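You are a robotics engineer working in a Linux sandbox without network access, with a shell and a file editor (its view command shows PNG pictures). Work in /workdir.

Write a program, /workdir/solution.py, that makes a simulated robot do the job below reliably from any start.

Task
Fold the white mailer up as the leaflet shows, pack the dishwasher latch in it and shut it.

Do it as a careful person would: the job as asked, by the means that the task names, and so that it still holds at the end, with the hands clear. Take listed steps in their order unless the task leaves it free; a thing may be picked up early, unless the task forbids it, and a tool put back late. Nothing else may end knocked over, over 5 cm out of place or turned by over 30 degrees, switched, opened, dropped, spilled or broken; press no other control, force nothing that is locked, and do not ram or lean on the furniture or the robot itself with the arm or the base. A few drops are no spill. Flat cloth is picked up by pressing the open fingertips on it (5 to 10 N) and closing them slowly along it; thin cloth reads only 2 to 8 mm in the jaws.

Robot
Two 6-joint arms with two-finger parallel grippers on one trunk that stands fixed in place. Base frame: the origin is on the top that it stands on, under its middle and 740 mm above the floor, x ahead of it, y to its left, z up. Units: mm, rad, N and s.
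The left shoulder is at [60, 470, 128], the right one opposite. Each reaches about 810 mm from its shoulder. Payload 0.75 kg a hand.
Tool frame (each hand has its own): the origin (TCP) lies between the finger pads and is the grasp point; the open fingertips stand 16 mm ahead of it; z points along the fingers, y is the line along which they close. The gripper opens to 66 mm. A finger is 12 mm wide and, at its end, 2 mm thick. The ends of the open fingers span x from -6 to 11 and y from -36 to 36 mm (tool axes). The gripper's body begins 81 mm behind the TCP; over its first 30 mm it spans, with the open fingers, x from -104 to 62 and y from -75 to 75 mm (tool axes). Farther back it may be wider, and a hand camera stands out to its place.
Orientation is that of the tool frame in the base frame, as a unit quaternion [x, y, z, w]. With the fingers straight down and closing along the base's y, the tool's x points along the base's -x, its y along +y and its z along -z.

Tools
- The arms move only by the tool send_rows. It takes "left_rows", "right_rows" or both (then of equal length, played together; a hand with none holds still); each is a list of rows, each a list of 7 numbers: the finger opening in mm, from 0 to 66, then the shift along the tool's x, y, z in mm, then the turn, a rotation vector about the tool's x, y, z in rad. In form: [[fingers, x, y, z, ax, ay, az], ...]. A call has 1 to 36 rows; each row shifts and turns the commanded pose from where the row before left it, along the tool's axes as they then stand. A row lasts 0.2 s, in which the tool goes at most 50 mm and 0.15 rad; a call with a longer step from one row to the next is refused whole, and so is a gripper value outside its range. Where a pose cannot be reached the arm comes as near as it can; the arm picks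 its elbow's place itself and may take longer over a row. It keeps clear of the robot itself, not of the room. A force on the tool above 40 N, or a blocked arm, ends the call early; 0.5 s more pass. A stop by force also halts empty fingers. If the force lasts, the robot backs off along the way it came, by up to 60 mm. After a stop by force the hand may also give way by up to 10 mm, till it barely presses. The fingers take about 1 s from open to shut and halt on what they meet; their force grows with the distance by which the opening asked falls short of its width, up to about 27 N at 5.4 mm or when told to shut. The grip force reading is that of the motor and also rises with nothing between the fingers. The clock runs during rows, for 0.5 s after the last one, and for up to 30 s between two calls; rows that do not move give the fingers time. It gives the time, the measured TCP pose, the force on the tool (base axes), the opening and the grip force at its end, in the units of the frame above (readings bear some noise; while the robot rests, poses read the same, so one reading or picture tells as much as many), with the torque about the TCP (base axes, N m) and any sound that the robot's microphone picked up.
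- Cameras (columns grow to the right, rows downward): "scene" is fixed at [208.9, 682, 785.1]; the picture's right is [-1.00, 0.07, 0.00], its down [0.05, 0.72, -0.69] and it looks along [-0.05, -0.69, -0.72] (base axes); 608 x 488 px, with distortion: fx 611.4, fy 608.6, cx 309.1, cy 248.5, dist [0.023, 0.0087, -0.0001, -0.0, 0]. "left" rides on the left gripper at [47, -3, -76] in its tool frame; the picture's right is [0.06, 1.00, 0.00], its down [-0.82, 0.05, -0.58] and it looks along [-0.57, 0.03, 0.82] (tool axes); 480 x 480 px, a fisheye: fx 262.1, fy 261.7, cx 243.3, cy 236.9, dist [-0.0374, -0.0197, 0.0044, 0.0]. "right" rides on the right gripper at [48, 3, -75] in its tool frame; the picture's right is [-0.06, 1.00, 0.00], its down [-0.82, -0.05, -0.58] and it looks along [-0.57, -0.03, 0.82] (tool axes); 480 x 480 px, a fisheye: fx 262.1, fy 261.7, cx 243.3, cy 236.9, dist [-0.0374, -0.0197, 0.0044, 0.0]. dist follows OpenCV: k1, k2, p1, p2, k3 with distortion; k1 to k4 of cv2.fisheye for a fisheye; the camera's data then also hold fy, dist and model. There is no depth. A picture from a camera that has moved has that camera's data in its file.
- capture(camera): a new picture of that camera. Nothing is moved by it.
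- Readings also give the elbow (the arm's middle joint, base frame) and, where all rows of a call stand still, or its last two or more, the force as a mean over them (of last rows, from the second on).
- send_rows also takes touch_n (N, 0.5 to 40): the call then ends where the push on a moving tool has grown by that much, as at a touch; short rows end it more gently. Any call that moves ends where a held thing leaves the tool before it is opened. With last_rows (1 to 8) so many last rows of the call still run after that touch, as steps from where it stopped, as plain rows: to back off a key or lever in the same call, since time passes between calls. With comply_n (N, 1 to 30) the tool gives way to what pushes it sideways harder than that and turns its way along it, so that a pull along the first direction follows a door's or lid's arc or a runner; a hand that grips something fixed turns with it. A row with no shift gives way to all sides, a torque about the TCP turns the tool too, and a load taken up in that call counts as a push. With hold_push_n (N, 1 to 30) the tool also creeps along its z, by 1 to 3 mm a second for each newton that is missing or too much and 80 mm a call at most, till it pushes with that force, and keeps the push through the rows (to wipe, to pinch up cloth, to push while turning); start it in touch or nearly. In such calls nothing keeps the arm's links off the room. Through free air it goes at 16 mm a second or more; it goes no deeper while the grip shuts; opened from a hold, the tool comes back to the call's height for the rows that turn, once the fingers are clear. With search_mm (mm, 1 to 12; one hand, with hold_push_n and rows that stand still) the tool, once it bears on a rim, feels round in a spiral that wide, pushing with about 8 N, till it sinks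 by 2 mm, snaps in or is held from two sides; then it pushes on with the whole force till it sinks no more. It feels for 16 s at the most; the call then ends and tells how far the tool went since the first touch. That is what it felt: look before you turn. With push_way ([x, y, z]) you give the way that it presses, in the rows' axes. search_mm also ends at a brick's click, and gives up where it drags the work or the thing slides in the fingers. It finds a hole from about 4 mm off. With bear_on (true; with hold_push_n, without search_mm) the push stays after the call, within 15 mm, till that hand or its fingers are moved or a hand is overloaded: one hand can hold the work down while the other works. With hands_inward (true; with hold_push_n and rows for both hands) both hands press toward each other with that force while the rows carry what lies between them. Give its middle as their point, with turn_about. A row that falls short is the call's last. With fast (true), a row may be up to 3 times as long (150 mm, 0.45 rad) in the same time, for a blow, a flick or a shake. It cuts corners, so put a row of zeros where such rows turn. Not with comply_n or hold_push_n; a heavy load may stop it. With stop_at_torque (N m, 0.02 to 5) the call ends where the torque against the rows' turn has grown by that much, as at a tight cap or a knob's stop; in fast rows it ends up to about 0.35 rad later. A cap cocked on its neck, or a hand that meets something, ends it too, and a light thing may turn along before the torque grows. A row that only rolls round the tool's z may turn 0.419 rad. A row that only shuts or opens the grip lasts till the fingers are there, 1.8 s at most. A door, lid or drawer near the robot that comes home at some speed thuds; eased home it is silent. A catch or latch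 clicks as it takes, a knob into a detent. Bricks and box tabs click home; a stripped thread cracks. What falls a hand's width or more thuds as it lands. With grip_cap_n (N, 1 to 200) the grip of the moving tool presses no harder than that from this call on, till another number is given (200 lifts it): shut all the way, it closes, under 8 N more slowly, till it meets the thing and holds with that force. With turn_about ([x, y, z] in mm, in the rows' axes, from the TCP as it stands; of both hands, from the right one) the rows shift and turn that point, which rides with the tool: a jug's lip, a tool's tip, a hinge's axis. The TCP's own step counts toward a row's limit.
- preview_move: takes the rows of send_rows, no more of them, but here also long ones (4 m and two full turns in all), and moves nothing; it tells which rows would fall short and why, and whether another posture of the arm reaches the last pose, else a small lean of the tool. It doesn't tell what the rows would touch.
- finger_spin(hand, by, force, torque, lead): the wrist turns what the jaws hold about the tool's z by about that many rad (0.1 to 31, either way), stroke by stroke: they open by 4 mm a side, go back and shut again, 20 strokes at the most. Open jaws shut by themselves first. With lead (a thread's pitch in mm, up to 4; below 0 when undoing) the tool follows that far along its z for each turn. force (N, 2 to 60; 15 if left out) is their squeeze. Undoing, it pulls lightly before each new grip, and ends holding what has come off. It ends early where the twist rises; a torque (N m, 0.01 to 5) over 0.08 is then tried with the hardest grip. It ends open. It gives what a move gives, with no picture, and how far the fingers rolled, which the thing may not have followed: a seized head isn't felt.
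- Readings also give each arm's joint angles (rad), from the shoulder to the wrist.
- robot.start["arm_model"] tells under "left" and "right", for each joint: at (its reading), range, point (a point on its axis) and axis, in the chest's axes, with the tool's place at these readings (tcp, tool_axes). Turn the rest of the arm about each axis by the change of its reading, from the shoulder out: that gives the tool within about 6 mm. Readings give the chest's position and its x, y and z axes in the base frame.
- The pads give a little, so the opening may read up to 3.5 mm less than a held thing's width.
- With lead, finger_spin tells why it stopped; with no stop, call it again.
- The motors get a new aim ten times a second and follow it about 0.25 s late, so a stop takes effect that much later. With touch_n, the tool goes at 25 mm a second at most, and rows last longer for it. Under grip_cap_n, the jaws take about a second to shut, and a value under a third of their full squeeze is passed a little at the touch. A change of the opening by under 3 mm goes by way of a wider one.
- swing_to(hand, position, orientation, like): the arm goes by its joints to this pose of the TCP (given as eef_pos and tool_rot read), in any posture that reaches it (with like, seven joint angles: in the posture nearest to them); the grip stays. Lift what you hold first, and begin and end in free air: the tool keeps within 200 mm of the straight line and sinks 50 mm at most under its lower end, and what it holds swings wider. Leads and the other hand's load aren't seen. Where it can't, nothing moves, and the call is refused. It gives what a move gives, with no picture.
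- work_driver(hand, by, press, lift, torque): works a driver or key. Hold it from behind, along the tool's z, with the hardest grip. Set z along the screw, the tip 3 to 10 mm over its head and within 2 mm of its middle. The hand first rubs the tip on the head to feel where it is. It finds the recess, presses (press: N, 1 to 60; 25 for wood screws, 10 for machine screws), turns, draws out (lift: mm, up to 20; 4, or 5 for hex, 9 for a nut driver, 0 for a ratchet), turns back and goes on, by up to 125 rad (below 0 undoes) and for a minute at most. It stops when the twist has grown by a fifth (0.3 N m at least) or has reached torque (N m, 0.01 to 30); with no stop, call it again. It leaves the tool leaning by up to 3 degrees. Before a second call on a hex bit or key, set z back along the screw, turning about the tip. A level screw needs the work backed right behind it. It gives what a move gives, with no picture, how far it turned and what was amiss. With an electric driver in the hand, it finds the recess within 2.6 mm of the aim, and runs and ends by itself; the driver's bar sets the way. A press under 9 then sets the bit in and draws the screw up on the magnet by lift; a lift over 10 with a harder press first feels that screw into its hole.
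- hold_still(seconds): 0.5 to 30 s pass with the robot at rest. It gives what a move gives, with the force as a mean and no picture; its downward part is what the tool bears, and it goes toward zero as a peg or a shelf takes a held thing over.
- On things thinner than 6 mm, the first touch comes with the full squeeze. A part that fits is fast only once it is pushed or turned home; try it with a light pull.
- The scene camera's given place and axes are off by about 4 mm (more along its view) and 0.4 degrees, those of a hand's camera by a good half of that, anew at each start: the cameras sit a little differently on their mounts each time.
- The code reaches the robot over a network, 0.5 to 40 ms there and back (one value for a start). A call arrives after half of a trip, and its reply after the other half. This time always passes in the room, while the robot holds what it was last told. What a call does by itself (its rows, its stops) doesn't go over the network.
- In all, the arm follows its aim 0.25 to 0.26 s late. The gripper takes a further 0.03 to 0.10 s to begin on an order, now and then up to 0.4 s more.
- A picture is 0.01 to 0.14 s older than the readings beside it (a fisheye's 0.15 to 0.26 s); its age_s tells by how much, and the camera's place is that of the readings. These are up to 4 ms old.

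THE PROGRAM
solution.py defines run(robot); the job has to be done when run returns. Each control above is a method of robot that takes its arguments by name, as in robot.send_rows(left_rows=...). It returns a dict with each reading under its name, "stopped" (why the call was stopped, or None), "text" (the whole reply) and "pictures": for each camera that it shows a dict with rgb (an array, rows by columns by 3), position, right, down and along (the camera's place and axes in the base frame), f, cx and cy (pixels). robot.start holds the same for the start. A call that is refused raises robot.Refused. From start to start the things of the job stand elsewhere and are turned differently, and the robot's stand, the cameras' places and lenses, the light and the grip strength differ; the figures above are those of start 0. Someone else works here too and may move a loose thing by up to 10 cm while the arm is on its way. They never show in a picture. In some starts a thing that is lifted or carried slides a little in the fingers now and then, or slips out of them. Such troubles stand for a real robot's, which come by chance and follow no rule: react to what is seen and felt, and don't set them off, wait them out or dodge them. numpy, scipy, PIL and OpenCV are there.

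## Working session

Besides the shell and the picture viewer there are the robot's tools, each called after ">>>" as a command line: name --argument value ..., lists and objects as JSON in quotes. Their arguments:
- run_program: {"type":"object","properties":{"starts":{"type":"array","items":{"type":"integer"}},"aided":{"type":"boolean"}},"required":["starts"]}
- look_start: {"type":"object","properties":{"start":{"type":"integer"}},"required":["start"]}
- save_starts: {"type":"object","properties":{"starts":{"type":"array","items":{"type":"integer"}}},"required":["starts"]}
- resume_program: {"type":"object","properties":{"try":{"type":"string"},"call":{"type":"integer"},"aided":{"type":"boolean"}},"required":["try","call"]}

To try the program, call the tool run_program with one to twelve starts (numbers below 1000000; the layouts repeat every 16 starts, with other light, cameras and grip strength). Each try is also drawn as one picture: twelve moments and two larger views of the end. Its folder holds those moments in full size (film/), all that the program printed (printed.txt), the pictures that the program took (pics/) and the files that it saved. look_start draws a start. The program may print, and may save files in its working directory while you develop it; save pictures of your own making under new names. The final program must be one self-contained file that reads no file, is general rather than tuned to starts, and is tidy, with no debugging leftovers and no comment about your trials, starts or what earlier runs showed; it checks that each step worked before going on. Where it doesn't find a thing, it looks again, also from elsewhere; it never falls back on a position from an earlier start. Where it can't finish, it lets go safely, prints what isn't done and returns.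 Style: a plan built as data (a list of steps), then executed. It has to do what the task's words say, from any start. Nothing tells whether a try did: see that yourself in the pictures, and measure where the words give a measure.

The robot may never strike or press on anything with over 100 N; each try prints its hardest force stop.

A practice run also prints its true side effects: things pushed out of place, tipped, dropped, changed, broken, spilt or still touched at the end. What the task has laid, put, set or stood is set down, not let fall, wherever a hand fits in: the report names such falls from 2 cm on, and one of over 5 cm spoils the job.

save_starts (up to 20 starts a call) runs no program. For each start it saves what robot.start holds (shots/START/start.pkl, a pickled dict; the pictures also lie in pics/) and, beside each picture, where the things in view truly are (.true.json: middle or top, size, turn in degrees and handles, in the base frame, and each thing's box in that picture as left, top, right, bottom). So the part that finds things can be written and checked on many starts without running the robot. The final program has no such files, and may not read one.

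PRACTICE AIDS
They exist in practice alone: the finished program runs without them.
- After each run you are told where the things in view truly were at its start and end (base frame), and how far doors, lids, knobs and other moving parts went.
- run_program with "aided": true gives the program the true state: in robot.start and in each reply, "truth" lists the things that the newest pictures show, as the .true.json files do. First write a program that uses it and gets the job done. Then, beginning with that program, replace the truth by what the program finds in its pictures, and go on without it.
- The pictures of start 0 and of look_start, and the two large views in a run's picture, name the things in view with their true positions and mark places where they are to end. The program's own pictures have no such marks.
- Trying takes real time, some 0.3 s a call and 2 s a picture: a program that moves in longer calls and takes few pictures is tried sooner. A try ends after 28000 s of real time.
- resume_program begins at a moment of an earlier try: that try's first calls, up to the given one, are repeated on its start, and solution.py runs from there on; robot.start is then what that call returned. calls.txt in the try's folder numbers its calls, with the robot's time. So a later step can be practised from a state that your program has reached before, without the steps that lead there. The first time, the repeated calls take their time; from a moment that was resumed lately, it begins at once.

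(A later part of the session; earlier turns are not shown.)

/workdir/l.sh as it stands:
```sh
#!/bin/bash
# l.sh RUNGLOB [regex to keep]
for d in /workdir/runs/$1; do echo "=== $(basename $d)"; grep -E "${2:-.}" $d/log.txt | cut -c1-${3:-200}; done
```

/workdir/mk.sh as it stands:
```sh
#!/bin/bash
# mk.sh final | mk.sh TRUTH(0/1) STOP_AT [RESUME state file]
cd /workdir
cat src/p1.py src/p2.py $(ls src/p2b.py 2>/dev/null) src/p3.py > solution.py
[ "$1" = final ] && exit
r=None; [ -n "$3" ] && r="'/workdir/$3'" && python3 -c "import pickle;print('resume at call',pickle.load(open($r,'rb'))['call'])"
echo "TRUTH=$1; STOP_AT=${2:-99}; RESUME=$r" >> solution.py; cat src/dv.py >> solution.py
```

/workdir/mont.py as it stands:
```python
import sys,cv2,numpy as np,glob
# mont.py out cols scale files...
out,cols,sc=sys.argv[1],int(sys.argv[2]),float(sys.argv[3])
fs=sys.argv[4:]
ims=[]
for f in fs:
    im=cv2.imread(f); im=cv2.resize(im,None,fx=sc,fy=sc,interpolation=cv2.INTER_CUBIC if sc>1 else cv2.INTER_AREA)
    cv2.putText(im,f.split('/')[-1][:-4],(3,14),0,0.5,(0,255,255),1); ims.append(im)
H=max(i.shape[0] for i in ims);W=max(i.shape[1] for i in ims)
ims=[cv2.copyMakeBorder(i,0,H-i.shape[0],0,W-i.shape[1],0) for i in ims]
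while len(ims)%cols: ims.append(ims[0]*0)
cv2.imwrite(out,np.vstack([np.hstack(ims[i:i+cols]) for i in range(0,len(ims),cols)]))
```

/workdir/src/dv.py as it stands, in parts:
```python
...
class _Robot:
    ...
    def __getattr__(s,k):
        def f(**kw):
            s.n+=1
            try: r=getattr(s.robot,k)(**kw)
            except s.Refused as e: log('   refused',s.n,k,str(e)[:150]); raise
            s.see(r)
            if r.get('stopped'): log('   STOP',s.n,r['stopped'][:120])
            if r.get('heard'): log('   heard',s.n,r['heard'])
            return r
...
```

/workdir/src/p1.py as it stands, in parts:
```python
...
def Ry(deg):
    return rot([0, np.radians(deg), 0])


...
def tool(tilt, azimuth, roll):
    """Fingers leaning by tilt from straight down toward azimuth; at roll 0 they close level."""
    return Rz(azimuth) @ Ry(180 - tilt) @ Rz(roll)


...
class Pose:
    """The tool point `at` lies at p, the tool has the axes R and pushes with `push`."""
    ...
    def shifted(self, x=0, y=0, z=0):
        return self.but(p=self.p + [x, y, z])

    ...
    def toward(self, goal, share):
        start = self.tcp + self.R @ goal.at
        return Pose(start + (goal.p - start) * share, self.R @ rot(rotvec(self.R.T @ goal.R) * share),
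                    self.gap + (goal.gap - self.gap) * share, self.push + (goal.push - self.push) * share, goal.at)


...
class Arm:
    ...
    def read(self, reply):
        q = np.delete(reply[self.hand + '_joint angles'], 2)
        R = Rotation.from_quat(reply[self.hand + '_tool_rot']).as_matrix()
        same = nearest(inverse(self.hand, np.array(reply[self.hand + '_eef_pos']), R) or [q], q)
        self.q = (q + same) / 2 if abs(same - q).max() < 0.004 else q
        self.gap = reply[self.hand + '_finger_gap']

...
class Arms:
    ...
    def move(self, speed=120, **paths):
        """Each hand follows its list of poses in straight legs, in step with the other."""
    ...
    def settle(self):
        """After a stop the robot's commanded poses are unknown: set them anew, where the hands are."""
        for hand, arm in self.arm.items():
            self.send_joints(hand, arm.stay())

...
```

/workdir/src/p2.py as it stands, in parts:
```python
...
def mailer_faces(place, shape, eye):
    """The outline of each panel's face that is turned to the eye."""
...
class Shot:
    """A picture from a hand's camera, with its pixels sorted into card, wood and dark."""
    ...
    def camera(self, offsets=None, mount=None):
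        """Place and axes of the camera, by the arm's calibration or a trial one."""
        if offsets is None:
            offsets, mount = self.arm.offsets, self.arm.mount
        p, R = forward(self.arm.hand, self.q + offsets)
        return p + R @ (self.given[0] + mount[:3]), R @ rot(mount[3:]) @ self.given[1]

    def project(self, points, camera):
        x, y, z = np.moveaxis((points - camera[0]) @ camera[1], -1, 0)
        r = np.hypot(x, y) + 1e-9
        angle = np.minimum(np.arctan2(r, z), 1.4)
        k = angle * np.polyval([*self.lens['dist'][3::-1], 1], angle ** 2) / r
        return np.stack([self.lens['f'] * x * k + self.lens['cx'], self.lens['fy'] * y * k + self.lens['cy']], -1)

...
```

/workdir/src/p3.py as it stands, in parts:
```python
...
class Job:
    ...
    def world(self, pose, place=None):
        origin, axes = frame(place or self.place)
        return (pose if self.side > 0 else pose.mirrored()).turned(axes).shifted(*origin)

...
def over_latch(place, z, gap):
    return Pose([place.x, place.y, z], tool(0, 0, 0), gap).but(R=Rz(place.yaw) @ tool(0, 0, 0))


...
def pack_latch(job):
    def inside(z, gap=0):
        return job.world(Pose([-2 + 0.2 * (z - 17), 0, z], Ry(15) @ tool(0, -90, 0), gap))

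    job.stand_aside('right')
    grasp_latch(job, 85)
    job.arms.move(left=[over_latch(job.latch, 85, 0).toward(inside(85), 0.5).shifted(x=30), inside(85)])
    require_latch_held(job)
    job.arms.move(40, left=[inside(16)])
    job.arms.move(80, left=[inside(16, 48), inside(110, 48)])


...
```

>>> run_program --starts '[9,12]' --aided true

```text
start 9: the program ran to its end; ended at 939 s after 467 calls; force stops 0; side effects: none; picture: runs/066_start9/film.png
truly, at the start (base frame, mm): white mailer middle [239.0, -42.0, 2.0], turned 101.0 degrees; dishwasher latch middle [283.0, 200.0, 12.0], turned 150.0 degrees; white mailer inside top [235.0, -43.0, 3.0], turned 101.0 degrees; white mailer left front ear middle [340.0, -138.0, 2.0], turned to -0.0 degrees (shut 90.0, open 0.0); white mailer left outer wall middle [262.0, -159.0, 2.0], turned to -0.0 degrees (shut 90.0, open 0.0); white mailer front wall middle [319.0, -26.0, 2.0], turned to 0.0 degrees (shut 90.0, open 0.0); white mailer left wall top middle [268.0, -187.0, 2.0], turned to 0.0 degrees (shut 90.0, open 0.0); white mailer left inner wall middle [273.0, -215.0, 2.0], turned to 0.0 degrees (shut 90.0, open 0.0); white mailer left back ear middle [182.0, -170.0, 2.0], turned to 0.0 degrees (shut 90.0, open 0.0); white mailer right front ear middle [295.0, 86.0, 2.0], turned to -0.0 degrees (shut 90.0, open 0.0); white mailer back wall middle [158.0, -58.0, 2.0], turned to -0.0 degrees (shut 90.0, open 0.0); white mailer right inner wall middle [204.0, 131.0, 2.0], turned to 0.0 degrees (shut 90.0, open 0.0); white mailer right wall top middle [209.0, 103.0, 2.0], turned to 0.0 degrees (shut 90.0, open 0.0); white mailer right outer wall middle [215.0, 75.0, 2.0], turned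 to -0.0 degrees (shut 90.0, open 0.0); white mailer left lid wing middle [98.0, -173.0, 2.0], turned to 0.0 degrees (shut 90.0, open 0.0); white mailer lid middle [79.0, -74.0, 2.0], turned to -0.0 degrees (shut 90.0, open 0.0)
truly, at the end (base frame, mm): white mailer middle [196.0, -181.0, 2.0], turned 71.0 degrees; dishwasher latch middle [201.0, -24.0, 12.0], turned 71.0 degrees; white mailer inside top [193.0, -180.0, 3.0], turned 71.0 degrees; white mailer tuck flap middle [147.0, -164.0, 184.0], turned to 0.0 degrees (shut 90.0, open 0.0); white mailer right lid wing middle [189.0, -93.0, 109.0], turned to 92.2 degrees (shut 90.0, open 0.0); white mailer lid middle [145.0, -163.0, 107.0], turned to 0.1 degrees (shut 90.0, open 0.0); white mailer right wall top middle [226.0, -96.0, 53.0], turned to 82.4 degrees (shut 90.0, open 0.0); white mailer right outer wall middle [227.0, -93.0, 27.0], turned to 89.5 degrees (shut 90.0, open 0.0); white mailer right inner wall middle [225.0, -99.0, 28.0], turned to 96.7 degrees (shut 90.0, open 0.0); white mailer left lid wing middle [137.0, -245.0, 109.0], turned to 96.9 degrees (shut 90.0, open 0.0); white mailer back wall middle [144.0, -163.0, 27.0], turned to 91.3 degrees (shut 90.0, open 0.0); white mailer front wall middle [251.0, -200.0, 27.0], turned to 87.3 degrees (shut 90.0, open 0.0); white mailer left wall top middle [167.0, -266.0, 53.0], turned to 80.8 degrees (shut 90.0, open 0.0); white mailer left inner wall middle [168.0, -263.0, 29.0], turned to 98.2 degrees (shut 90.0, open 0.0); white mailer left outer wall middle [166.0, -269.0, 27.0], turned to 89.5 degrees (shut 90.0, open 0.0); mailer leaflet middle [-181.0, -146.0, 133.0], turned 93.0 degrees
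truly, parts that move: white mailer left front ear turns from 90 (shut) to 0 (open) degrees: -0 at the start, -21.2 to 157.7 on the way, 89.5 at the end; white mailer left outer wall turns from 90 (shut) to 0 (open) degrees: -0 at the start, -0 to 89.8 on the way, 89.5 at the end; white mailer front wall turns from 90 (shut) to 0 (open) degrees: 0 at the start, 0 to 143.8 on the way, 87.3 at the end; white mailer left wall top turns from 90 (shut) to 0 (open) degrees: 0 at the start, 0 to 104 on the way, 80.8 at the end; white mailer left inner wall turns from 90 (shut) to 0 (open) degrees: 0 at the start, 0 to 106.4 on the way, 98.2 at the end; white mailer left back ear turns from 90 (shut) to 0 (open) degrees: 0 at the start, -6.8 to 153.3 on the way, 89.5 at the end; white mailer right front ear turns from 90 (shut) to 0 (open) degrees: -0 at the start, -21.2 to 158.4 on the way, 89.5 at the end; white mailer back wall turns from 90 (shut) to 0 (open) degrees: -0 at the start, -0 to 91.5 on the way, 91.3 at the end
crease the lid: the holding hand missed its spot
Not done: crease the lid; shut the lid

start 12: the program ran to its end; ended at 128 s after 95 calls; force stops 0; side effects: none; picture: runs/066_start12/film.png
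truly, at the start (base frame, mm): white mailer middle [130.0, -202.0, 2.0], turned 102.0 degrees; dishwasher latch middle [60.0, 148.0, 12.0], turned 100.0 degrees; white mailer inside top [126.0, -203.0, 3.0], turned 102.0 degrees; white mailer right front ear middle [185.0, -74.0, 2.0], turned to -0.0 degrees (shut 90.0, open 0.0); white mailer front wall middle [210.0, -185.0, 2.0], turned to 0.0 degrees (shut 90.0, open 0.0); white mailer right wall top middle [99.0, -58.0, 2.0], turned to 0.0 degrees (shut 90.0, open 0.0); white mailer right inner wall middle [93.0, -30.0, 2.0], turned to 0.0 degrees (shut 90.0, open 0.0); white mailer left front ear middle [233.0, -298.0, 2.0], turned to -0.0 degrees (shut 90.0, open 0.0); white mailer right outer wall middle [105.0, -86.0, 2.0], turned to -0.0 degrees (shut 90.0, open 0.0); white mailer left inner wall middle [167.0, -375.0, 2.0], turned to 0.0 degrees (shut 90.0, open 0.0); white mailer left wall top middle [161.0, -347.0, 2.0], turned to 0.0 degrees (shut 90.0, open 0.0); white mailer left outer wall middle [155.0, -319.0, 2.0], turned to -0.0 degrees (shut 90.0, open 0.0); white mailer left back ear middle [75.0, -331.0, 2.0], turned to 0.0 degrees (shut 90.0, open 0.0); white mailer right back ear middle [27.0, -107.0, 2.0], turned to 0.0 degrees (shut 90.0, open 0.0); white mailer back wall middle [50.0, -220.0, 2.0], turned to -0.0 degrees (shut 90.0, open 0.0); white mailer left lid wing middle [-10.0, -335.0, 2.0], turned to 0.0 degrees (shut 90.0, open 0.0)
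truly, at the end (base frame, mm): white mailer middle [154.0, -188.0, 2.0], turned 96.0 degrees; dishwasher latch middle [85.0, 292.0, 12.0], turned 134.0 degrees; white mailer inside top [150.0, -188.0, 3.0], turned 96.0 degrees; white mailer left front ear middle [247.0, -293.0, 2.0], turned to 0.0 degrees (shut 90.0, open 0.0); white mailer right front ear middle [222.0, -65.0, 2.0], turned to -0.0 degrees (shut 90.0, open 0.0); white mailer left wall top middle [170.0, -335.0, 2.0], turned to -0.0 degrees (shut 90.0, open 0.0); white mailer left outer wall middle [167.0, -306.0, 2.0], turned to 0.0 degrees (shut 90.0, open 0.0); white mailer left inner wall middle [173.0, -363.0, 2.0], turned to -0.0 degrees (shut 90.0, open 0.0); white mailer front wall middle [235.0, -179.0, 2.0], turned to 0.0 degrees (shut 90.0, open 0.0); white mailer right wall top middle [138.0, -41.0, 2.0], turned to 0.0 degrees (shut 90.0, open 0.0); white mailer right inner wall middle [135.0, -13.0, 2.0], turned to 0.0 degrees (shut 90.0, open 0.0); white mailer right outer wall middle [141.0, -69.0, 2.0], turned to 0.0 degrees (shut 90.0, open 0.0); white mailer left back ear middle [86.0, -310.0, 2.0], turned to 0.0 degrees (shut 90.0, open 0.0); white mailer right back ear middle [61.0, -83.0, 2.0], turned to 0.0 degrees (shut 90.0, open 0.0); white mailer back wall middle [72.0, -197.0, 2.0], turned to -0.0 degrees (shut 90.0, open 0.0); white mailer left lid wing middle [2.0, -305.0, 2.0], turned to 0.0 degrees (shut 90.0, open 0.0)
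truly, parts that move: white mailer right front ear turns from 90 (shut) to 0 (open) degrees: -0 at the start, -0 to -0 on the way, -0 at the end; white mailer front wall turns from 90 (shut) to 0 (open) degrees: 0 at the start, 0 to 0 on the way, 0 at the end; white mailer right wall top turns from 90 (shut) to 0 (open) degrees: 0 at the start, 0 to 0 on the way, 0 at the end; white mailer right inner wall turns from 90 (shut) to 0 (open) degrees: 0 at the start, 0 to 0 on the way, 0 at the end; white mailer left front ear turns from 90 (shut) to 0 (open) degrees: -0 at the start, -0 to -0 on the way, 0 at the end; white mailer right outer wall turns from 90 (shut) to 0 (open) degrees: -0 at the start, -0 to -0 on the way, 0 at the end; white mailer left inner wall turns from 90 (shut) to 0 (open) degrees: 0 at the start, 0 to 0 on the way, -0 at the end; white mailer left wall top turns from 90 (shut) to 0 (open) degrees: 0 at the start, 0 to 0 on the way, -0 at the end
slide the blank to the edge of the table: the blank did not come along
Not done: slide the blank to the edge of the table; refine the calibration; fold the front wall up; turn the lid to the right hand; fold the back wall up; turn the left side to the hands; fold the left ears in; crease the left wall; roll the left wall over; turn the right side to the hands; fold the right ears in; crease the right wall; roll the right wall over; fold the right wing in; turn the left side to the hands; fold the left wing in; pack the latch; crease the lid; shut the lid
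```

```bash
cd /workdir; ./l.sh 066_start12 . 150; ./l.sh 066_start9 '^--|true|calib|err|STOP|heard|FAIL|refused' 170 | grep -v "latch.*true"
```

```text
=== 066_start12
-- 0 find the mailer and the latch, after call 0 
   calib 21 views, misfit max 1.9 (128.7 -203.0 11.5) (0.7 -0.1 0.1 -0.1 -1.9 0.4) (-1.1 -0.1 0.2 2.1 0.6 -1.0)
   err (-1.3 -1.0 -0.5)
   latch 68 0.65 (63 141 -85) true [60.0, 148.0, 12.0, 100.0]
   latch 68 0.58 (60 150 -85) true [60.0, 148.0, 12.0, 100.0]
   latch 68 0.51 (60 144 -85) true [60.0, 148.0, 12.0, 100.0]
   latch 68 0.54 (60 156 -85) true [60.0, 148.0, 12.0, 100.0]
-- 1 put the latch aside, after call 68 edge 268.0
   latch 71 0.66 (64 145 -78) true [60.0, 148.0, 12.0, 100.0]
-- 2 slide the blank to the edge of the table, after call 77 
     go 82 n(-0 -0 0)g0.0 f(-1 -0 0)g0.0 (130 -202 12) 
     go 83 n(0 2 -1)g0.0 f(-1 -0 5)g0.0 (130 -202 12) 
     go 85 n(-0 -3 7)g0.0 f(2 2 9)g0.0 (154 -188 6) 
     go 86 n(0 -2 6)g0.0 f(2 2 9)g0.0 (154 -188 6) 
   saw nothing 93
   true (154 -188 6)  err 
   FAILED 93 the blank did not come along (154 -188 6) 
-- end after call 95 (154 -188 6) 
=== 066_start9
-- 0 find the mailer and the latch, after call 0 
   calib 22 views, misfit max 1.8 (235.6 -40.8 11.3) (0.4 -0.2 0.2 -0.3 0.2 1.6) (-0.5 -0.2 0.1 2.0 0.7 -0.8)
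   err (-3.4 1.2 0.3)
-- 1 put the latch aside, after call 70 edge 366.0
-- 2 slide the blank to the edge of the table, after call 79 
   true (287 -160 1)  err 
-- 3 refine the calibration, after call 95 
   calib 33 views, misfit max 4.0 (284.1 -158.3 1.0) (0.3 -0.2 0.2 -0.3 0.2 1.6) (-0.5 -0.1 -0.0 1.9 0.7 -0.8)
   err (-2.9 1.7 -0.0)
-- 4 fold the front wall up, after call 133 
   true (282 -161 -1) FE--9 F86 FE+-9 err 
-- 5 turn the lid to the right hand, after call 150 
   true (216 -112 40) FE--9 F86 FE+-9 err 
-- 6 fold the back wall up, after call 165 
   true (218 -107 40) FE--9 F86 FE+-9 B82 W-3 err 
-- 7 turn the left side to the hands, after call 196 
   true (218 -113 -25) FE--9 F84 FE+-9 B79 W-3 err 
-- 8 fold the left ears in, after call 211 
   true (217 -113 -25) FE--9 F79 FE+94 B82 W-3 BE+90 err 
-- 9 crease the left wall, after call 236 
   true (217 -114 -25) FE--9 F86 FE+94 B80 T+59 O+17 W-3 BE+90 err 
-- 10 roll the left wall over, after call 263 
   STOP 271 stopped in row 9 (left hand): the held thing left the tool; the commanded pose is now the measured one
   STOP 275 stopped in row 3 (left hand): the held thing left the tool; the commanded pose is now the measured one
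   true (218 -115 -24) FE--9 F86 FE+90 B83 I+99 T+80 O+90 W-3 BE+89 err 
-- 11 turn the right side to the hands, after call 293 
   heard 298 click, click
   true (226 -4 25) FE--9 F86 FE+89 B83 I+98 T+81 O+90 W-3 BE+89 err 
-- 12 fold the right ears in, after call 308 
   true (225 -3 25) FE-76 F86 BE-91 FE+90 B88 I+98 T+81 O+90 W-6 BE+90 err 
-- 13 crease the right wall, after call 333 
   true (224 1 25) FE-81 O-16 F86 T-60 BE-91 FE+90 B88 I+98 T+81 O+90 W-6 BE+90 err 
-- 14 roll the right wall over, after call 362 
   STOP 371 stopped in row 9 (right hand): the held thing left the tool; the commanded pose is now the measured one
   heard 379 click, click
   true (227 2 22) FE-90 O-90 F87 T-80 I-99 BE-90 FE+90 B88 I+98 T+81 O+90 W-6 BE+90 err 
-- 15 fold the right wing in, after call 390 
   true (226 4 22) FE-90 O-90 F87 T-81 I-98 BE-90 FE+90 B91 I+98 T+82 O+90 W-97 BE+90 err 
-- 16 turn the left side to the hands, after call 410 
   true (198 -35 -25) FE-90 O-90 F87 T-81 I-98 BE-90 FE+90 B91 I+97 T+82 O+90 W-97 BE+90 err 
-- 17 fold the left wing in, after call 427 
   true (197 -37 -25) FE-90 O-90 F87 T-81 I-98 BE-90 FE+90 B91 I+97 T+82 O+90 W-97 BE+90 W+92 err 
-- 18 pack the latch, after call 447 
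-- 19 crease the lid, after call 457 
   FAILED 464 the holding hand missed its spot (196 -181 -19) FE-90 O-90 F87 T-81 I-98 BE-90 FE+90 B91 I+97 T+82 O+90 W-97 BE+90 W+92
-- end after call 467 (196 -181 -19) FE-90 O-90 F87 T-81 I-98 BE-90 FE+90 B91 I+97 T+82 O+90 W-97 BE+90 W+92
```

```bash
cd /workdir; ./l.sh 066_start9 . 150 | sed -n '8,22p'; ./l.sh 066_start9 . 130 | tail -14; sed -n '445,467p' runs/066_start9/calls.txt | tr '\n' ';'; ls runs/066_start9/film runs/066_start12/film; ls runs/066_start9/pics | tail -8; python3 mont.py tmp/m.png 3 0.8 $(ls runs/066_start12/film/*.png | sed -n '8,10p') $(ls runs/066_start9/film/*.png | tail -3)
```

```text
   latch 70 0.56 (276 189 -25) true [283.0, 200.0, 12.0, 150.0]
-- 1 put the latch aside, after call 70 edge 366.0
   latch 73 0.68 (283 198 -30) true [283.0, 200.0, 12.0, 150.0]
-- 2 slide the blank to the edge of the table, after call 79 
     go 84 n(1 1 -0)g0.0 f(-2 1 -1)g0.0 (239 -42 11) 
     go 85 n(1 3 -1)g0.0 f(-3 -1 -0)g0.0 (239 -42 11) 
     go 87 n(-2 -0 -1)g0.0 f(1 -0 1)g0.0 (287 -160 1) 
     go 88 n(-0 0 -0)g0.0 f(2 -0 -0)g0.0 (287 -160 1) 
   saw nothing 95
   true (287 -160 1)  err 
-- 3 refine the calibration, after call 95 
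   calib 33 views, misfit max 4.0 (284.1 -158.3 1.0) (0.3 -0.2 0.2 -0.3 0.2 1.6) (-0.5 -0.1 -0.0 1.9 0.7 -0.8)
   err (-2.9 1.7 -0.0)
-- 4 fold the front wall up, after call 133 
     go 137 f(0 0 -0)g65.9 (287 -160 1) 
     go 431 f(-0 -1 0)g0.0 (198 -35 -25) FE-90 O-90 F87 T-81 I-98 BE-90 FE+90 B91 I+97 T+82 O+90 W-97 BE+90
     go 435 n(-1 1 -1)g0.0 (198 -35 -25) FE-90 O-90 F87 T-81 I-98 BE-90 FE+90 B91 I+97 T+82 O+90 W-97 BE+90
     go 436 n(1 3 1)g0.0 (198 -35 -25) FE-90 O-90 F87 T-81 I-98 BE-90 FE+90 B92 I+97 T+82 O+90 W-97 L-3 BE+90 W+154
     go 438 n(-1 -1 -2)g0.0 (197 -36 -25) FE-90 O-90 F87 T-81 I-98 BE-90 FE+90 B91 I+97 T+82 O+90 W-97 BE+90 W+92
     go 439 f(-1 0 1)g0.0 (197 -37 -25) FE-90 O-90 F87 T-81 I-98 BE-90 FE+90 B91 I+97 T+82 O+90 W-97 BE+90 W+92
   saw nothing 447
   true (197 -37 -25) FE-90 O-90 F87 T-81 I-98 BE-90 FE+90 B91 I+97 T+82 O+90 W-97 BE+90 W+92 err 
-- 18 pack the latch, after call 447 
   latch 451 0.69 (92 290 -45) true [91.0, 291.0, 12.0, 135.0]
-- 19 crease the lid, after call 457 
     go 463 n(0 0 0)g0.0 (196 -181 -19) FE-90 O-90 F87 T-81 I-98 BE-90 FE+90 B91 I+97 T+82 O+90 W-97 BE+90 W+92
     go 464 n(-9 9 -21)g0.0 (196 -181 -19) FE-90 O-90 F87 T-81 I-98 BE-90 FE+90 B91 I+97 T+82 O+90 W-97 BE+90 W+92
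   FAILED 464 the holding hand missed its spot (196 -181 -19) FE-90 O-90 F87 T-81 I-98 BE-90 FE+90 B91 I+97 T+82 O+90 W-97 BE+90 W
-- end after call 467 (196 -181 -19) FE-90 O-90 F87 T-81 I-98 BE-90 FE+90 B91 I+97 T+82 O+90 W-97 BE+90 W+92
445 902.9 s hold_still;446 902.9 s capture;447 903.0 s capture;448 904.4 s swing_to;449 906.2 s swing_to;450 907.3 s hold_still;451 907.3 s capture;452 909.5 s send_rows;453 911.4 s send_rows;454 913.3 s send_rows;455 917.2 s send_rows;456 919.6 s send_rows;457 922.7 s send_rows;458 924.8 s swing_to;459 926.7 s swing_to;460 928.9 s send_rows;461 930.7 s swing_to;462 932.1 s send_rows;463 933.2 s send_rows;464 935.1 s send_rows;465 935.9 s swing_to;466 936.6 s swing_to;467 938.9 s send_rows;runs/066_start12/film:
00_0s.png
01_12s.png
02_24s.png
03_31s.png
04_43s.png
05_56s.png
06_70s.png
07_82s.png
08_93s.png
09_100s.png
10_114s.png
11_128s.png

runs/066_start9/film:
00_0s.png
01_33s.png
02_57s.png
03_97s.png
04_143s.png
05_180s.png
06_278s.png
07_373s.png
08_519s.png
09_715s.png
10_806s.png
11_939s.png
477_right.json
477_right.png
498_left.json
498_left.png
499_right.json
499_right.png
503_left.json
503_left.png
```

View /workdir/tmp/m.png

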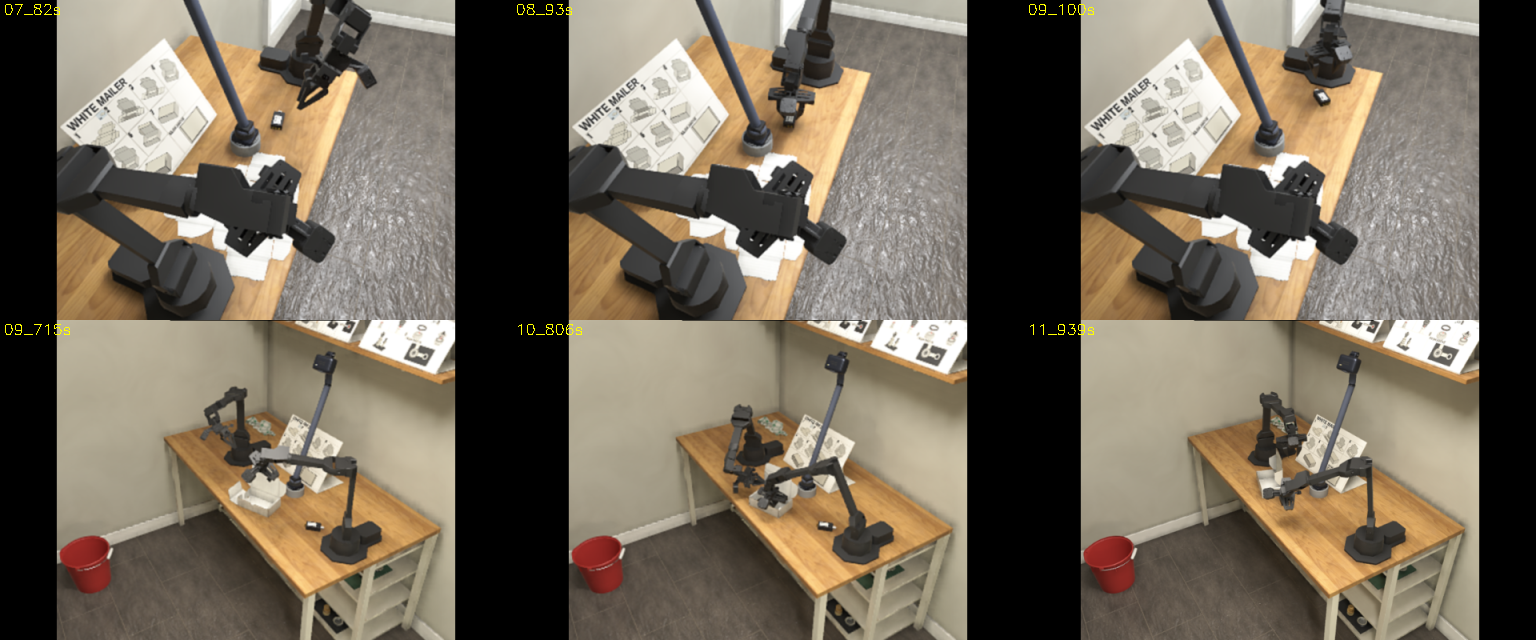

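```bash
cd /workdir; python3 - <<'E'
s=open('src/p3.py').read()
s=s.replace("    job.arms.move(left=[over_latch(job.latch, 85, 0).toward(inside(85), 0.5).shifted(x=30), inside(85)])\n","    job.arms.move(left=[inside(85, aside=(30, 220)), inside(85)])\n")
s=s.replace('''    def inside(z, gap=0):
        return job.world(Pose([-2 + 0.2 * (z - 17), 0, z], Ry(15) @ tool(0, -90, 0), gap))
''','''    def inside(z, gap=0, aside=(0, 0)):
        return job.world(Pose([-2 + 0.2 * (z - 17), 0, z], Ry(15) @ tool(0, -90, 0), gap).shifted(*aside))
''')
open('src/p3.py','w').write(s)
s=open('src/dv.py').read()
s=s.replace("            if r.get('heard'):","            open('texts.txt','a').write(f'## {s.n} {k}\\n'+r.get('text','').split('truth')[0][:1500]+'\\n')\n            if r.get('heard'):")
open('src/dv.py','w').write(s)
E
./mk.sh 1 3 runs/066_start12/state02.pkl
```

```text
resume at call 77
```

>>> resume_program --try "066_start12" --call 77 --aided true

```text
start 12: the program ran to its end; ended at 130 s after 20 calls; force stops 0; side effects: none; picture: runs/067_start12/film.png
truly, at the start (base frame, mm): white mailer middle [130.0, -202.0, 2.0], turned 102.0 degrees; dishwasher latch middle [60.0, 148.0, 12.0], turned 100.0 degrees; white mailer inside top [126.0, -203.0, 3.0], turned 102.0 degrees; white mailer right front ear middle [185.0, -74.0, 2.0], turned to -0.0 degrees (shut 90.0, open 0.0); white mailer front wall middle [210.0, -185.0, 2.0], turned to 0.0 degrees (shut 90.0, open 0.0); white mailer right wall top middle [99.0, -58.0, 2.0], turned to 0.0 degrees (shut 90.0, open 0.0); white mailer right inner wall middle [93.0, -30.0, 2.0], turned to 0.0 degrees (shut 90.0, open 0.0); white mailer left front ear middle [233.0, -298.0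, 2.0], turned to -0.0 degrees (shut 90.0, open 0.0); white mailer right outer wall middle [105.0, -86.0, 2.0], turned to -0.0 degrees (shut 90.0, open 0.0); white mailer left inner wall middle [167.0, -375.0, 2.0], turned to 0.0 degrees (shut 90.0, open 0.0); white mailer left wall top middle [161.0, -347.0, 2.0], turned to 0.0 degrees (shut 90.0, open 0.0); white mailer left outer wall middle [155.0, -319.0, 2.0], turned to -0.0 degrees (shut 90.0, open 0.0); white mailer left back ear middle [75.0, -331.0, 2.0], turned to 0.0 degrees (shut 90.0, open 0.0); white mailer right back ear middle [27.0, -107.0, 2.0], turned to 0.0 degrees (shut 90.0, open 0.0); white mailer back wall middle [50.0, -220.0, 2.0], turned to -0.0 degrees (shut 90.0, open 0.0); white mailer left lid wing middle [-10.0, -335.0, 2.0], turned to 0.0 degrees (shut 90.0, open 0.0)
truly, at the end (base frame, mm): white mailer middle [152.0, -190.0, 2.0], turned 97.0 degrees; dishwasher latch middle [85.0, 292.0, 12.0], turned 134.0 degrees; white mailer inside top [148.0, -190.0, 3.0], turned 97.0 degrees; white mailer left front ear middle [245.0, -294.0, 2.0], turned to 0.0 degrees (shut 90.0, open 0.0); white mailer right front ear middle [218.0, -66.0, 2.0], turned to -0.0 degrees (shut 90.0, open 0.0); white mailer left wall top middle [169.0, -337.0, 2.0], turned to -0.0 degrees (shut 90.0, open 0.0); white mailer left outer wall middle [166.0, -308.0, 2.0], turned to 0.0 degrees (shut 90.0, open 0.0); white mailer left inner wall middle [172.0, -365.0, 2.0], turned to -0.0 degrees (shut 90.0, open 0.0); white mailer front wall middle [233.0, -180.0, 2.0], turned to 0.0 degrees (shut 90.0, open 0.0); white mailer right inner wall middle [131.0, -15.0, 2.0], turned to 0.0 degrees (shut 90.0,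 open 0.0); white mailer right wall top middle [134.0, -43.0, 2.0], turned to 0.0 degrees (shut 90.0, open 0.0); white mailer right outer wall middle [138.0, -72.0, 2.0], turned to 0.0 degrees (shut 90.0, open 0.0); white mailer left back ear middle [85.0, -313.0, 2.0], turned to 0.0 degrees (shut 90.0, open 0.0); white mailer right back ear middle [58.0, -85.0, 2.0], turned to 0.0 degrees (shut 90.0, open 0.0); white mailer back wall middle [70.0, -199.0, 2.0], turned to -0.0 degrees (shut 90.0, open 0.0); white mailer left lid wing middle [1.0, -309.0, 2.0], turned to 0.0 degrees (shut 90.0, open 0.0)
truly, parts that move: white mailer right front ear turns from 90 (shut) to 0 (open) degrees: -0 at the start, -0 to -0 on the way, -0 at the end; white mailer front wall turns from 90 (shut) to 0 (open) degrees: 0 at the start, 0 to 0 on the way, 0 at the end; white mailer right wall top turns from 90 (shut) to 0 (open) degrees: 0 at the start, 0 to 0 on the way, 0 at the end; white mailer right inner wall turns from 90 (shut) to 0 (open) degrees: 0 at the start, 0 to 0 on the way, 0 at the end; white mailer left front ear turns from 90 (shut) to 0 (open) degrees: -0 at the start, -0 to -0 on the way, 0 at the end; white mailer right outer wall turns from 90 (shut) to 0 (open) degrees: -0 at the start, -0 to -0 on the way, 0 at the end; white mailer left inner wall turns from 90 (shut) to 0 (open) degrees: 0 at the start, 0 to 0 on the way, -0 at the end; white mailer left wall top turns from 90 (shut) to 0 (open) degrees: 0 at the start, 0 to 0 on the way, -0 at the end
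slide the blank to the edge of the table: the blank did not come along
Not done: slide the blank to the edge of the table; refine the calibration; fold the front wall up; turn the lid to the right hand; fold the back wall up; turn the left side to the hands; fold the left ears in; crease the left wall; roll the left wall over; turn the right side to the hands; fold the right ears in; crease the right wall; roll the right wall over; fold the right wing in; turn the left side to the hands; fold the left wing in; pack the latch; crease the lid; shut the lid
```

```bash
cd /workdir; ./l.sh 067_start12 go; awk '/^## 8[5678] /{p=1} /^## 89/{p=0} p' runs/067_start12/texts.txt | grep -v "chest\|torque\|finger_force" | cut -c1-250
```

```text
=== 067_start12
     go 84 n(1 -0 -0)g0.0 f(-1 -0 1)g0.0 (130 -202 12) 
     go 85 n(1 2 -1)g0.0 f(-1 -1 4)g0.0 (130 -202 12) 
     go 87 n(-0 -3 7)g0.0 f(2 2 8)g0.0 (152 -190 7) 
     go 88 n(0 -2 6)g0.0 f(2 2 9)g0.0 (152 -190 7) 
## 85 send_rows
time_s: 112.3
left_eef_pos: [114.6, -82.0, 17.3]
left_tool_rot: [-0.104, 0.988, -0.11, 0.015]
left_ft_force: [-0.5, -1.3, 6.2]
left_finger_gap: 0.0
left_joint angles: [1.484, 0.672, 0.0, 1.286, -0.04, 0.963, 1.712]
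left_elbow: [80.1, 237.0, 325.8]
right_eef_pos: [155.0, -315.3, 23.9]
right_tool_rot: [-0.113, 0.986, 0.121, -0.003]
right_ft_force: [1.0, 0.3, 2.9]
right_finger_gap: 0.0
right_joint angles: [0.812, -0.417, 0.0, 2.758, 0.305, 0.674, 0.356]
right_elbow: [14.0, -519.0, 426.0]
right hand out of reach, approached as far as the arm can: row 1 (row 1: the arm would meet the robot's body; short by 4.0 mm and 0.0 rad)
left joints allow a turn about the tool's z of: [3.491, -1.222]
right joints allow a turn about the tool's z of: [0.0, -1.745]
## 86 send_rows
time_s: 116.0
left_eef_pos: [211.8, -42.0, 17.7]
left_tool_rot: [-0.003, 0.994, -0.111, -0.008]
left_ft_force: [1.7, -8.4, -1.7]
left_finger_gap: 0.0
left_joint angles: [1.251, 0.613, 0.0, 1.395, 0.103, 0.93, 1.203]
left_elbow: [128.9, 260.1, 339.1]
right_eef_pos: [211.0, -278.3, 24.8]
right_tool_rot: [-0.018, 0.992, 0.124, 0.01]
right_ft_force: [-3.9, -2.6, 0.7]
right_finger_gap: 0.0
right_joint angles: [0.768, -0.206, 0.0, 2.58, 0.297, 0.606, 0.499]
right_elbow: [57.9, -472.1, 433.8]
left joints allow a turn about the tool's z of: [4.189, -1.745]
right joints allow a turn about the tool's z of: [2.443, -3.491]
## 87 send_rows
time_s: 117.0
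left_eef_pos: [214.4, -45.9, 29.1]
left_tool_rot: [-0.001, 0.993, -0.122, -0.005]
left_ft_force: [0.1, 0.0, -4.2]
left_finger_gap: 0.0
left_joint angles: [1.248, 0.597, 0.0, 1.382, 0.11, 0.935, 1.194]
left_elbow: [129.0, 262.9, 343.1]
right_eef_pos: [213.5, -276.1, 31.6]
right_tool_rot: [-0.012, 0.992, 0.127, 0.013]
right_ft_force: [-1.9, 0.6, -3.3]
right_finger_gap: 0.0
right_joint angles: [0.766, -0.223, 0.0, 2.566, 0.288, 0.625, 0.522]
right_elbow: [54.0, -476.0, 434.1]
left joints allow a turn about the tool's z of: [4.189, -1.745]
right joints allow a turn about the tool's z of: [2.443, -3.491]
## 88 send_rows
time_s: 118.1
left_eef_pos: [215.1, -45.8, 94.8]
left_tool_rot: [-0.001, 0.992, -0.123, -0.004]
left_ft_force: [0.1, 0.1, -3.8]
left_finger_gap: 0.0
left_joint angles: [1.248, 0.522, 0.0, 1.286, 0.096, 1.107, 1.215]
left_elbow: [124.1, 279.1, 359.1]
right_eef_pos: [214.5, -277.2, 98.1]
right_tool_rot: [-0.013, 0.991, 0.129, 0.018]
right_ft_force: [-0.3, -0.5, -3.1]
right_finger_gap: 0.0
right_joint angles: [0.763, -0.4, 0.0, 2.443, 0.208, 0.904, 0.625]
right_elbow: [14.9, -513.0, 427.8]
left joints allow a turn about the tool's z of: [4.189, -1.745]
right joints allow a turn about the tool's z of: [2.443, -3.665]
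```

```bash
cd /workdir
cat > lk.py <<'E'
import pickle,glob,time,sys,os
exec(''.join(open(f'/workdir/src/{f}.py').read() for f in('p1','p2','p2b') if os.path.exists(f'/workdir/src/{f}.py')))
np.set_printoptions(precision=1,suppress=True,linewidth=200)
class A: pass
def load(f):
    r=pickle.load(open(f,'rb')); S=[]
    for h,q,o,m,pic in r['shots']:
        a=A(); a.hand,a.q,a.offsets,a.mount=h,q,o,m; S.append(Shot(a,pic))
    return r,S
def draw(s,place=None,shape=None,sc=1,box=(40,0,440,300)):
    im=cv2.resize(np.ascontiguousarray(s.lens['rgb'][...,::-1]),None,fx=sc,fy=sc,interpolation=cv2.INTER_CUBIC)
    if place is not None:
        cam=s.camera()
        for f in mailer_faces(place,shape,cam[0]): cv2.polylines(im,[np.int32((s.project(f,cam)*sc+(sc-1)/2)*16)],True,(255,0,0),1,cv2.LINE_AA,4)
    x0,y0,x1,y1=[int(v*sc) for v in box]; return im[y0:y1,x0:x1]
def grid(ims,c,out='/workdir/tmp/m.png'):
    ims=list(ims)
    while len(ims)%c: ims.append(ims[0]*0)
    cv2.imwrite(out,np.vstack([np.hstack(ims[i:i+c]) for i in range(0,len(ims),c)]))
E
python3 - <<'E'
from lk import *
F=sorted(glob.glob('runs/066_start9/look*.pkl')); print([f[-7:-4] for f in F])
ims=[]
for k in (1,3,5,6,7,9,10,11,13,14):
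    r,S=load(F[k]); ims+=[draw(s) for s in S]
grid(ims,4)
E
```

```text
['095', '150', '165', '196', '211', '236', '263', '293', '308', '333', '362', '390', '410', '427', '447']
```

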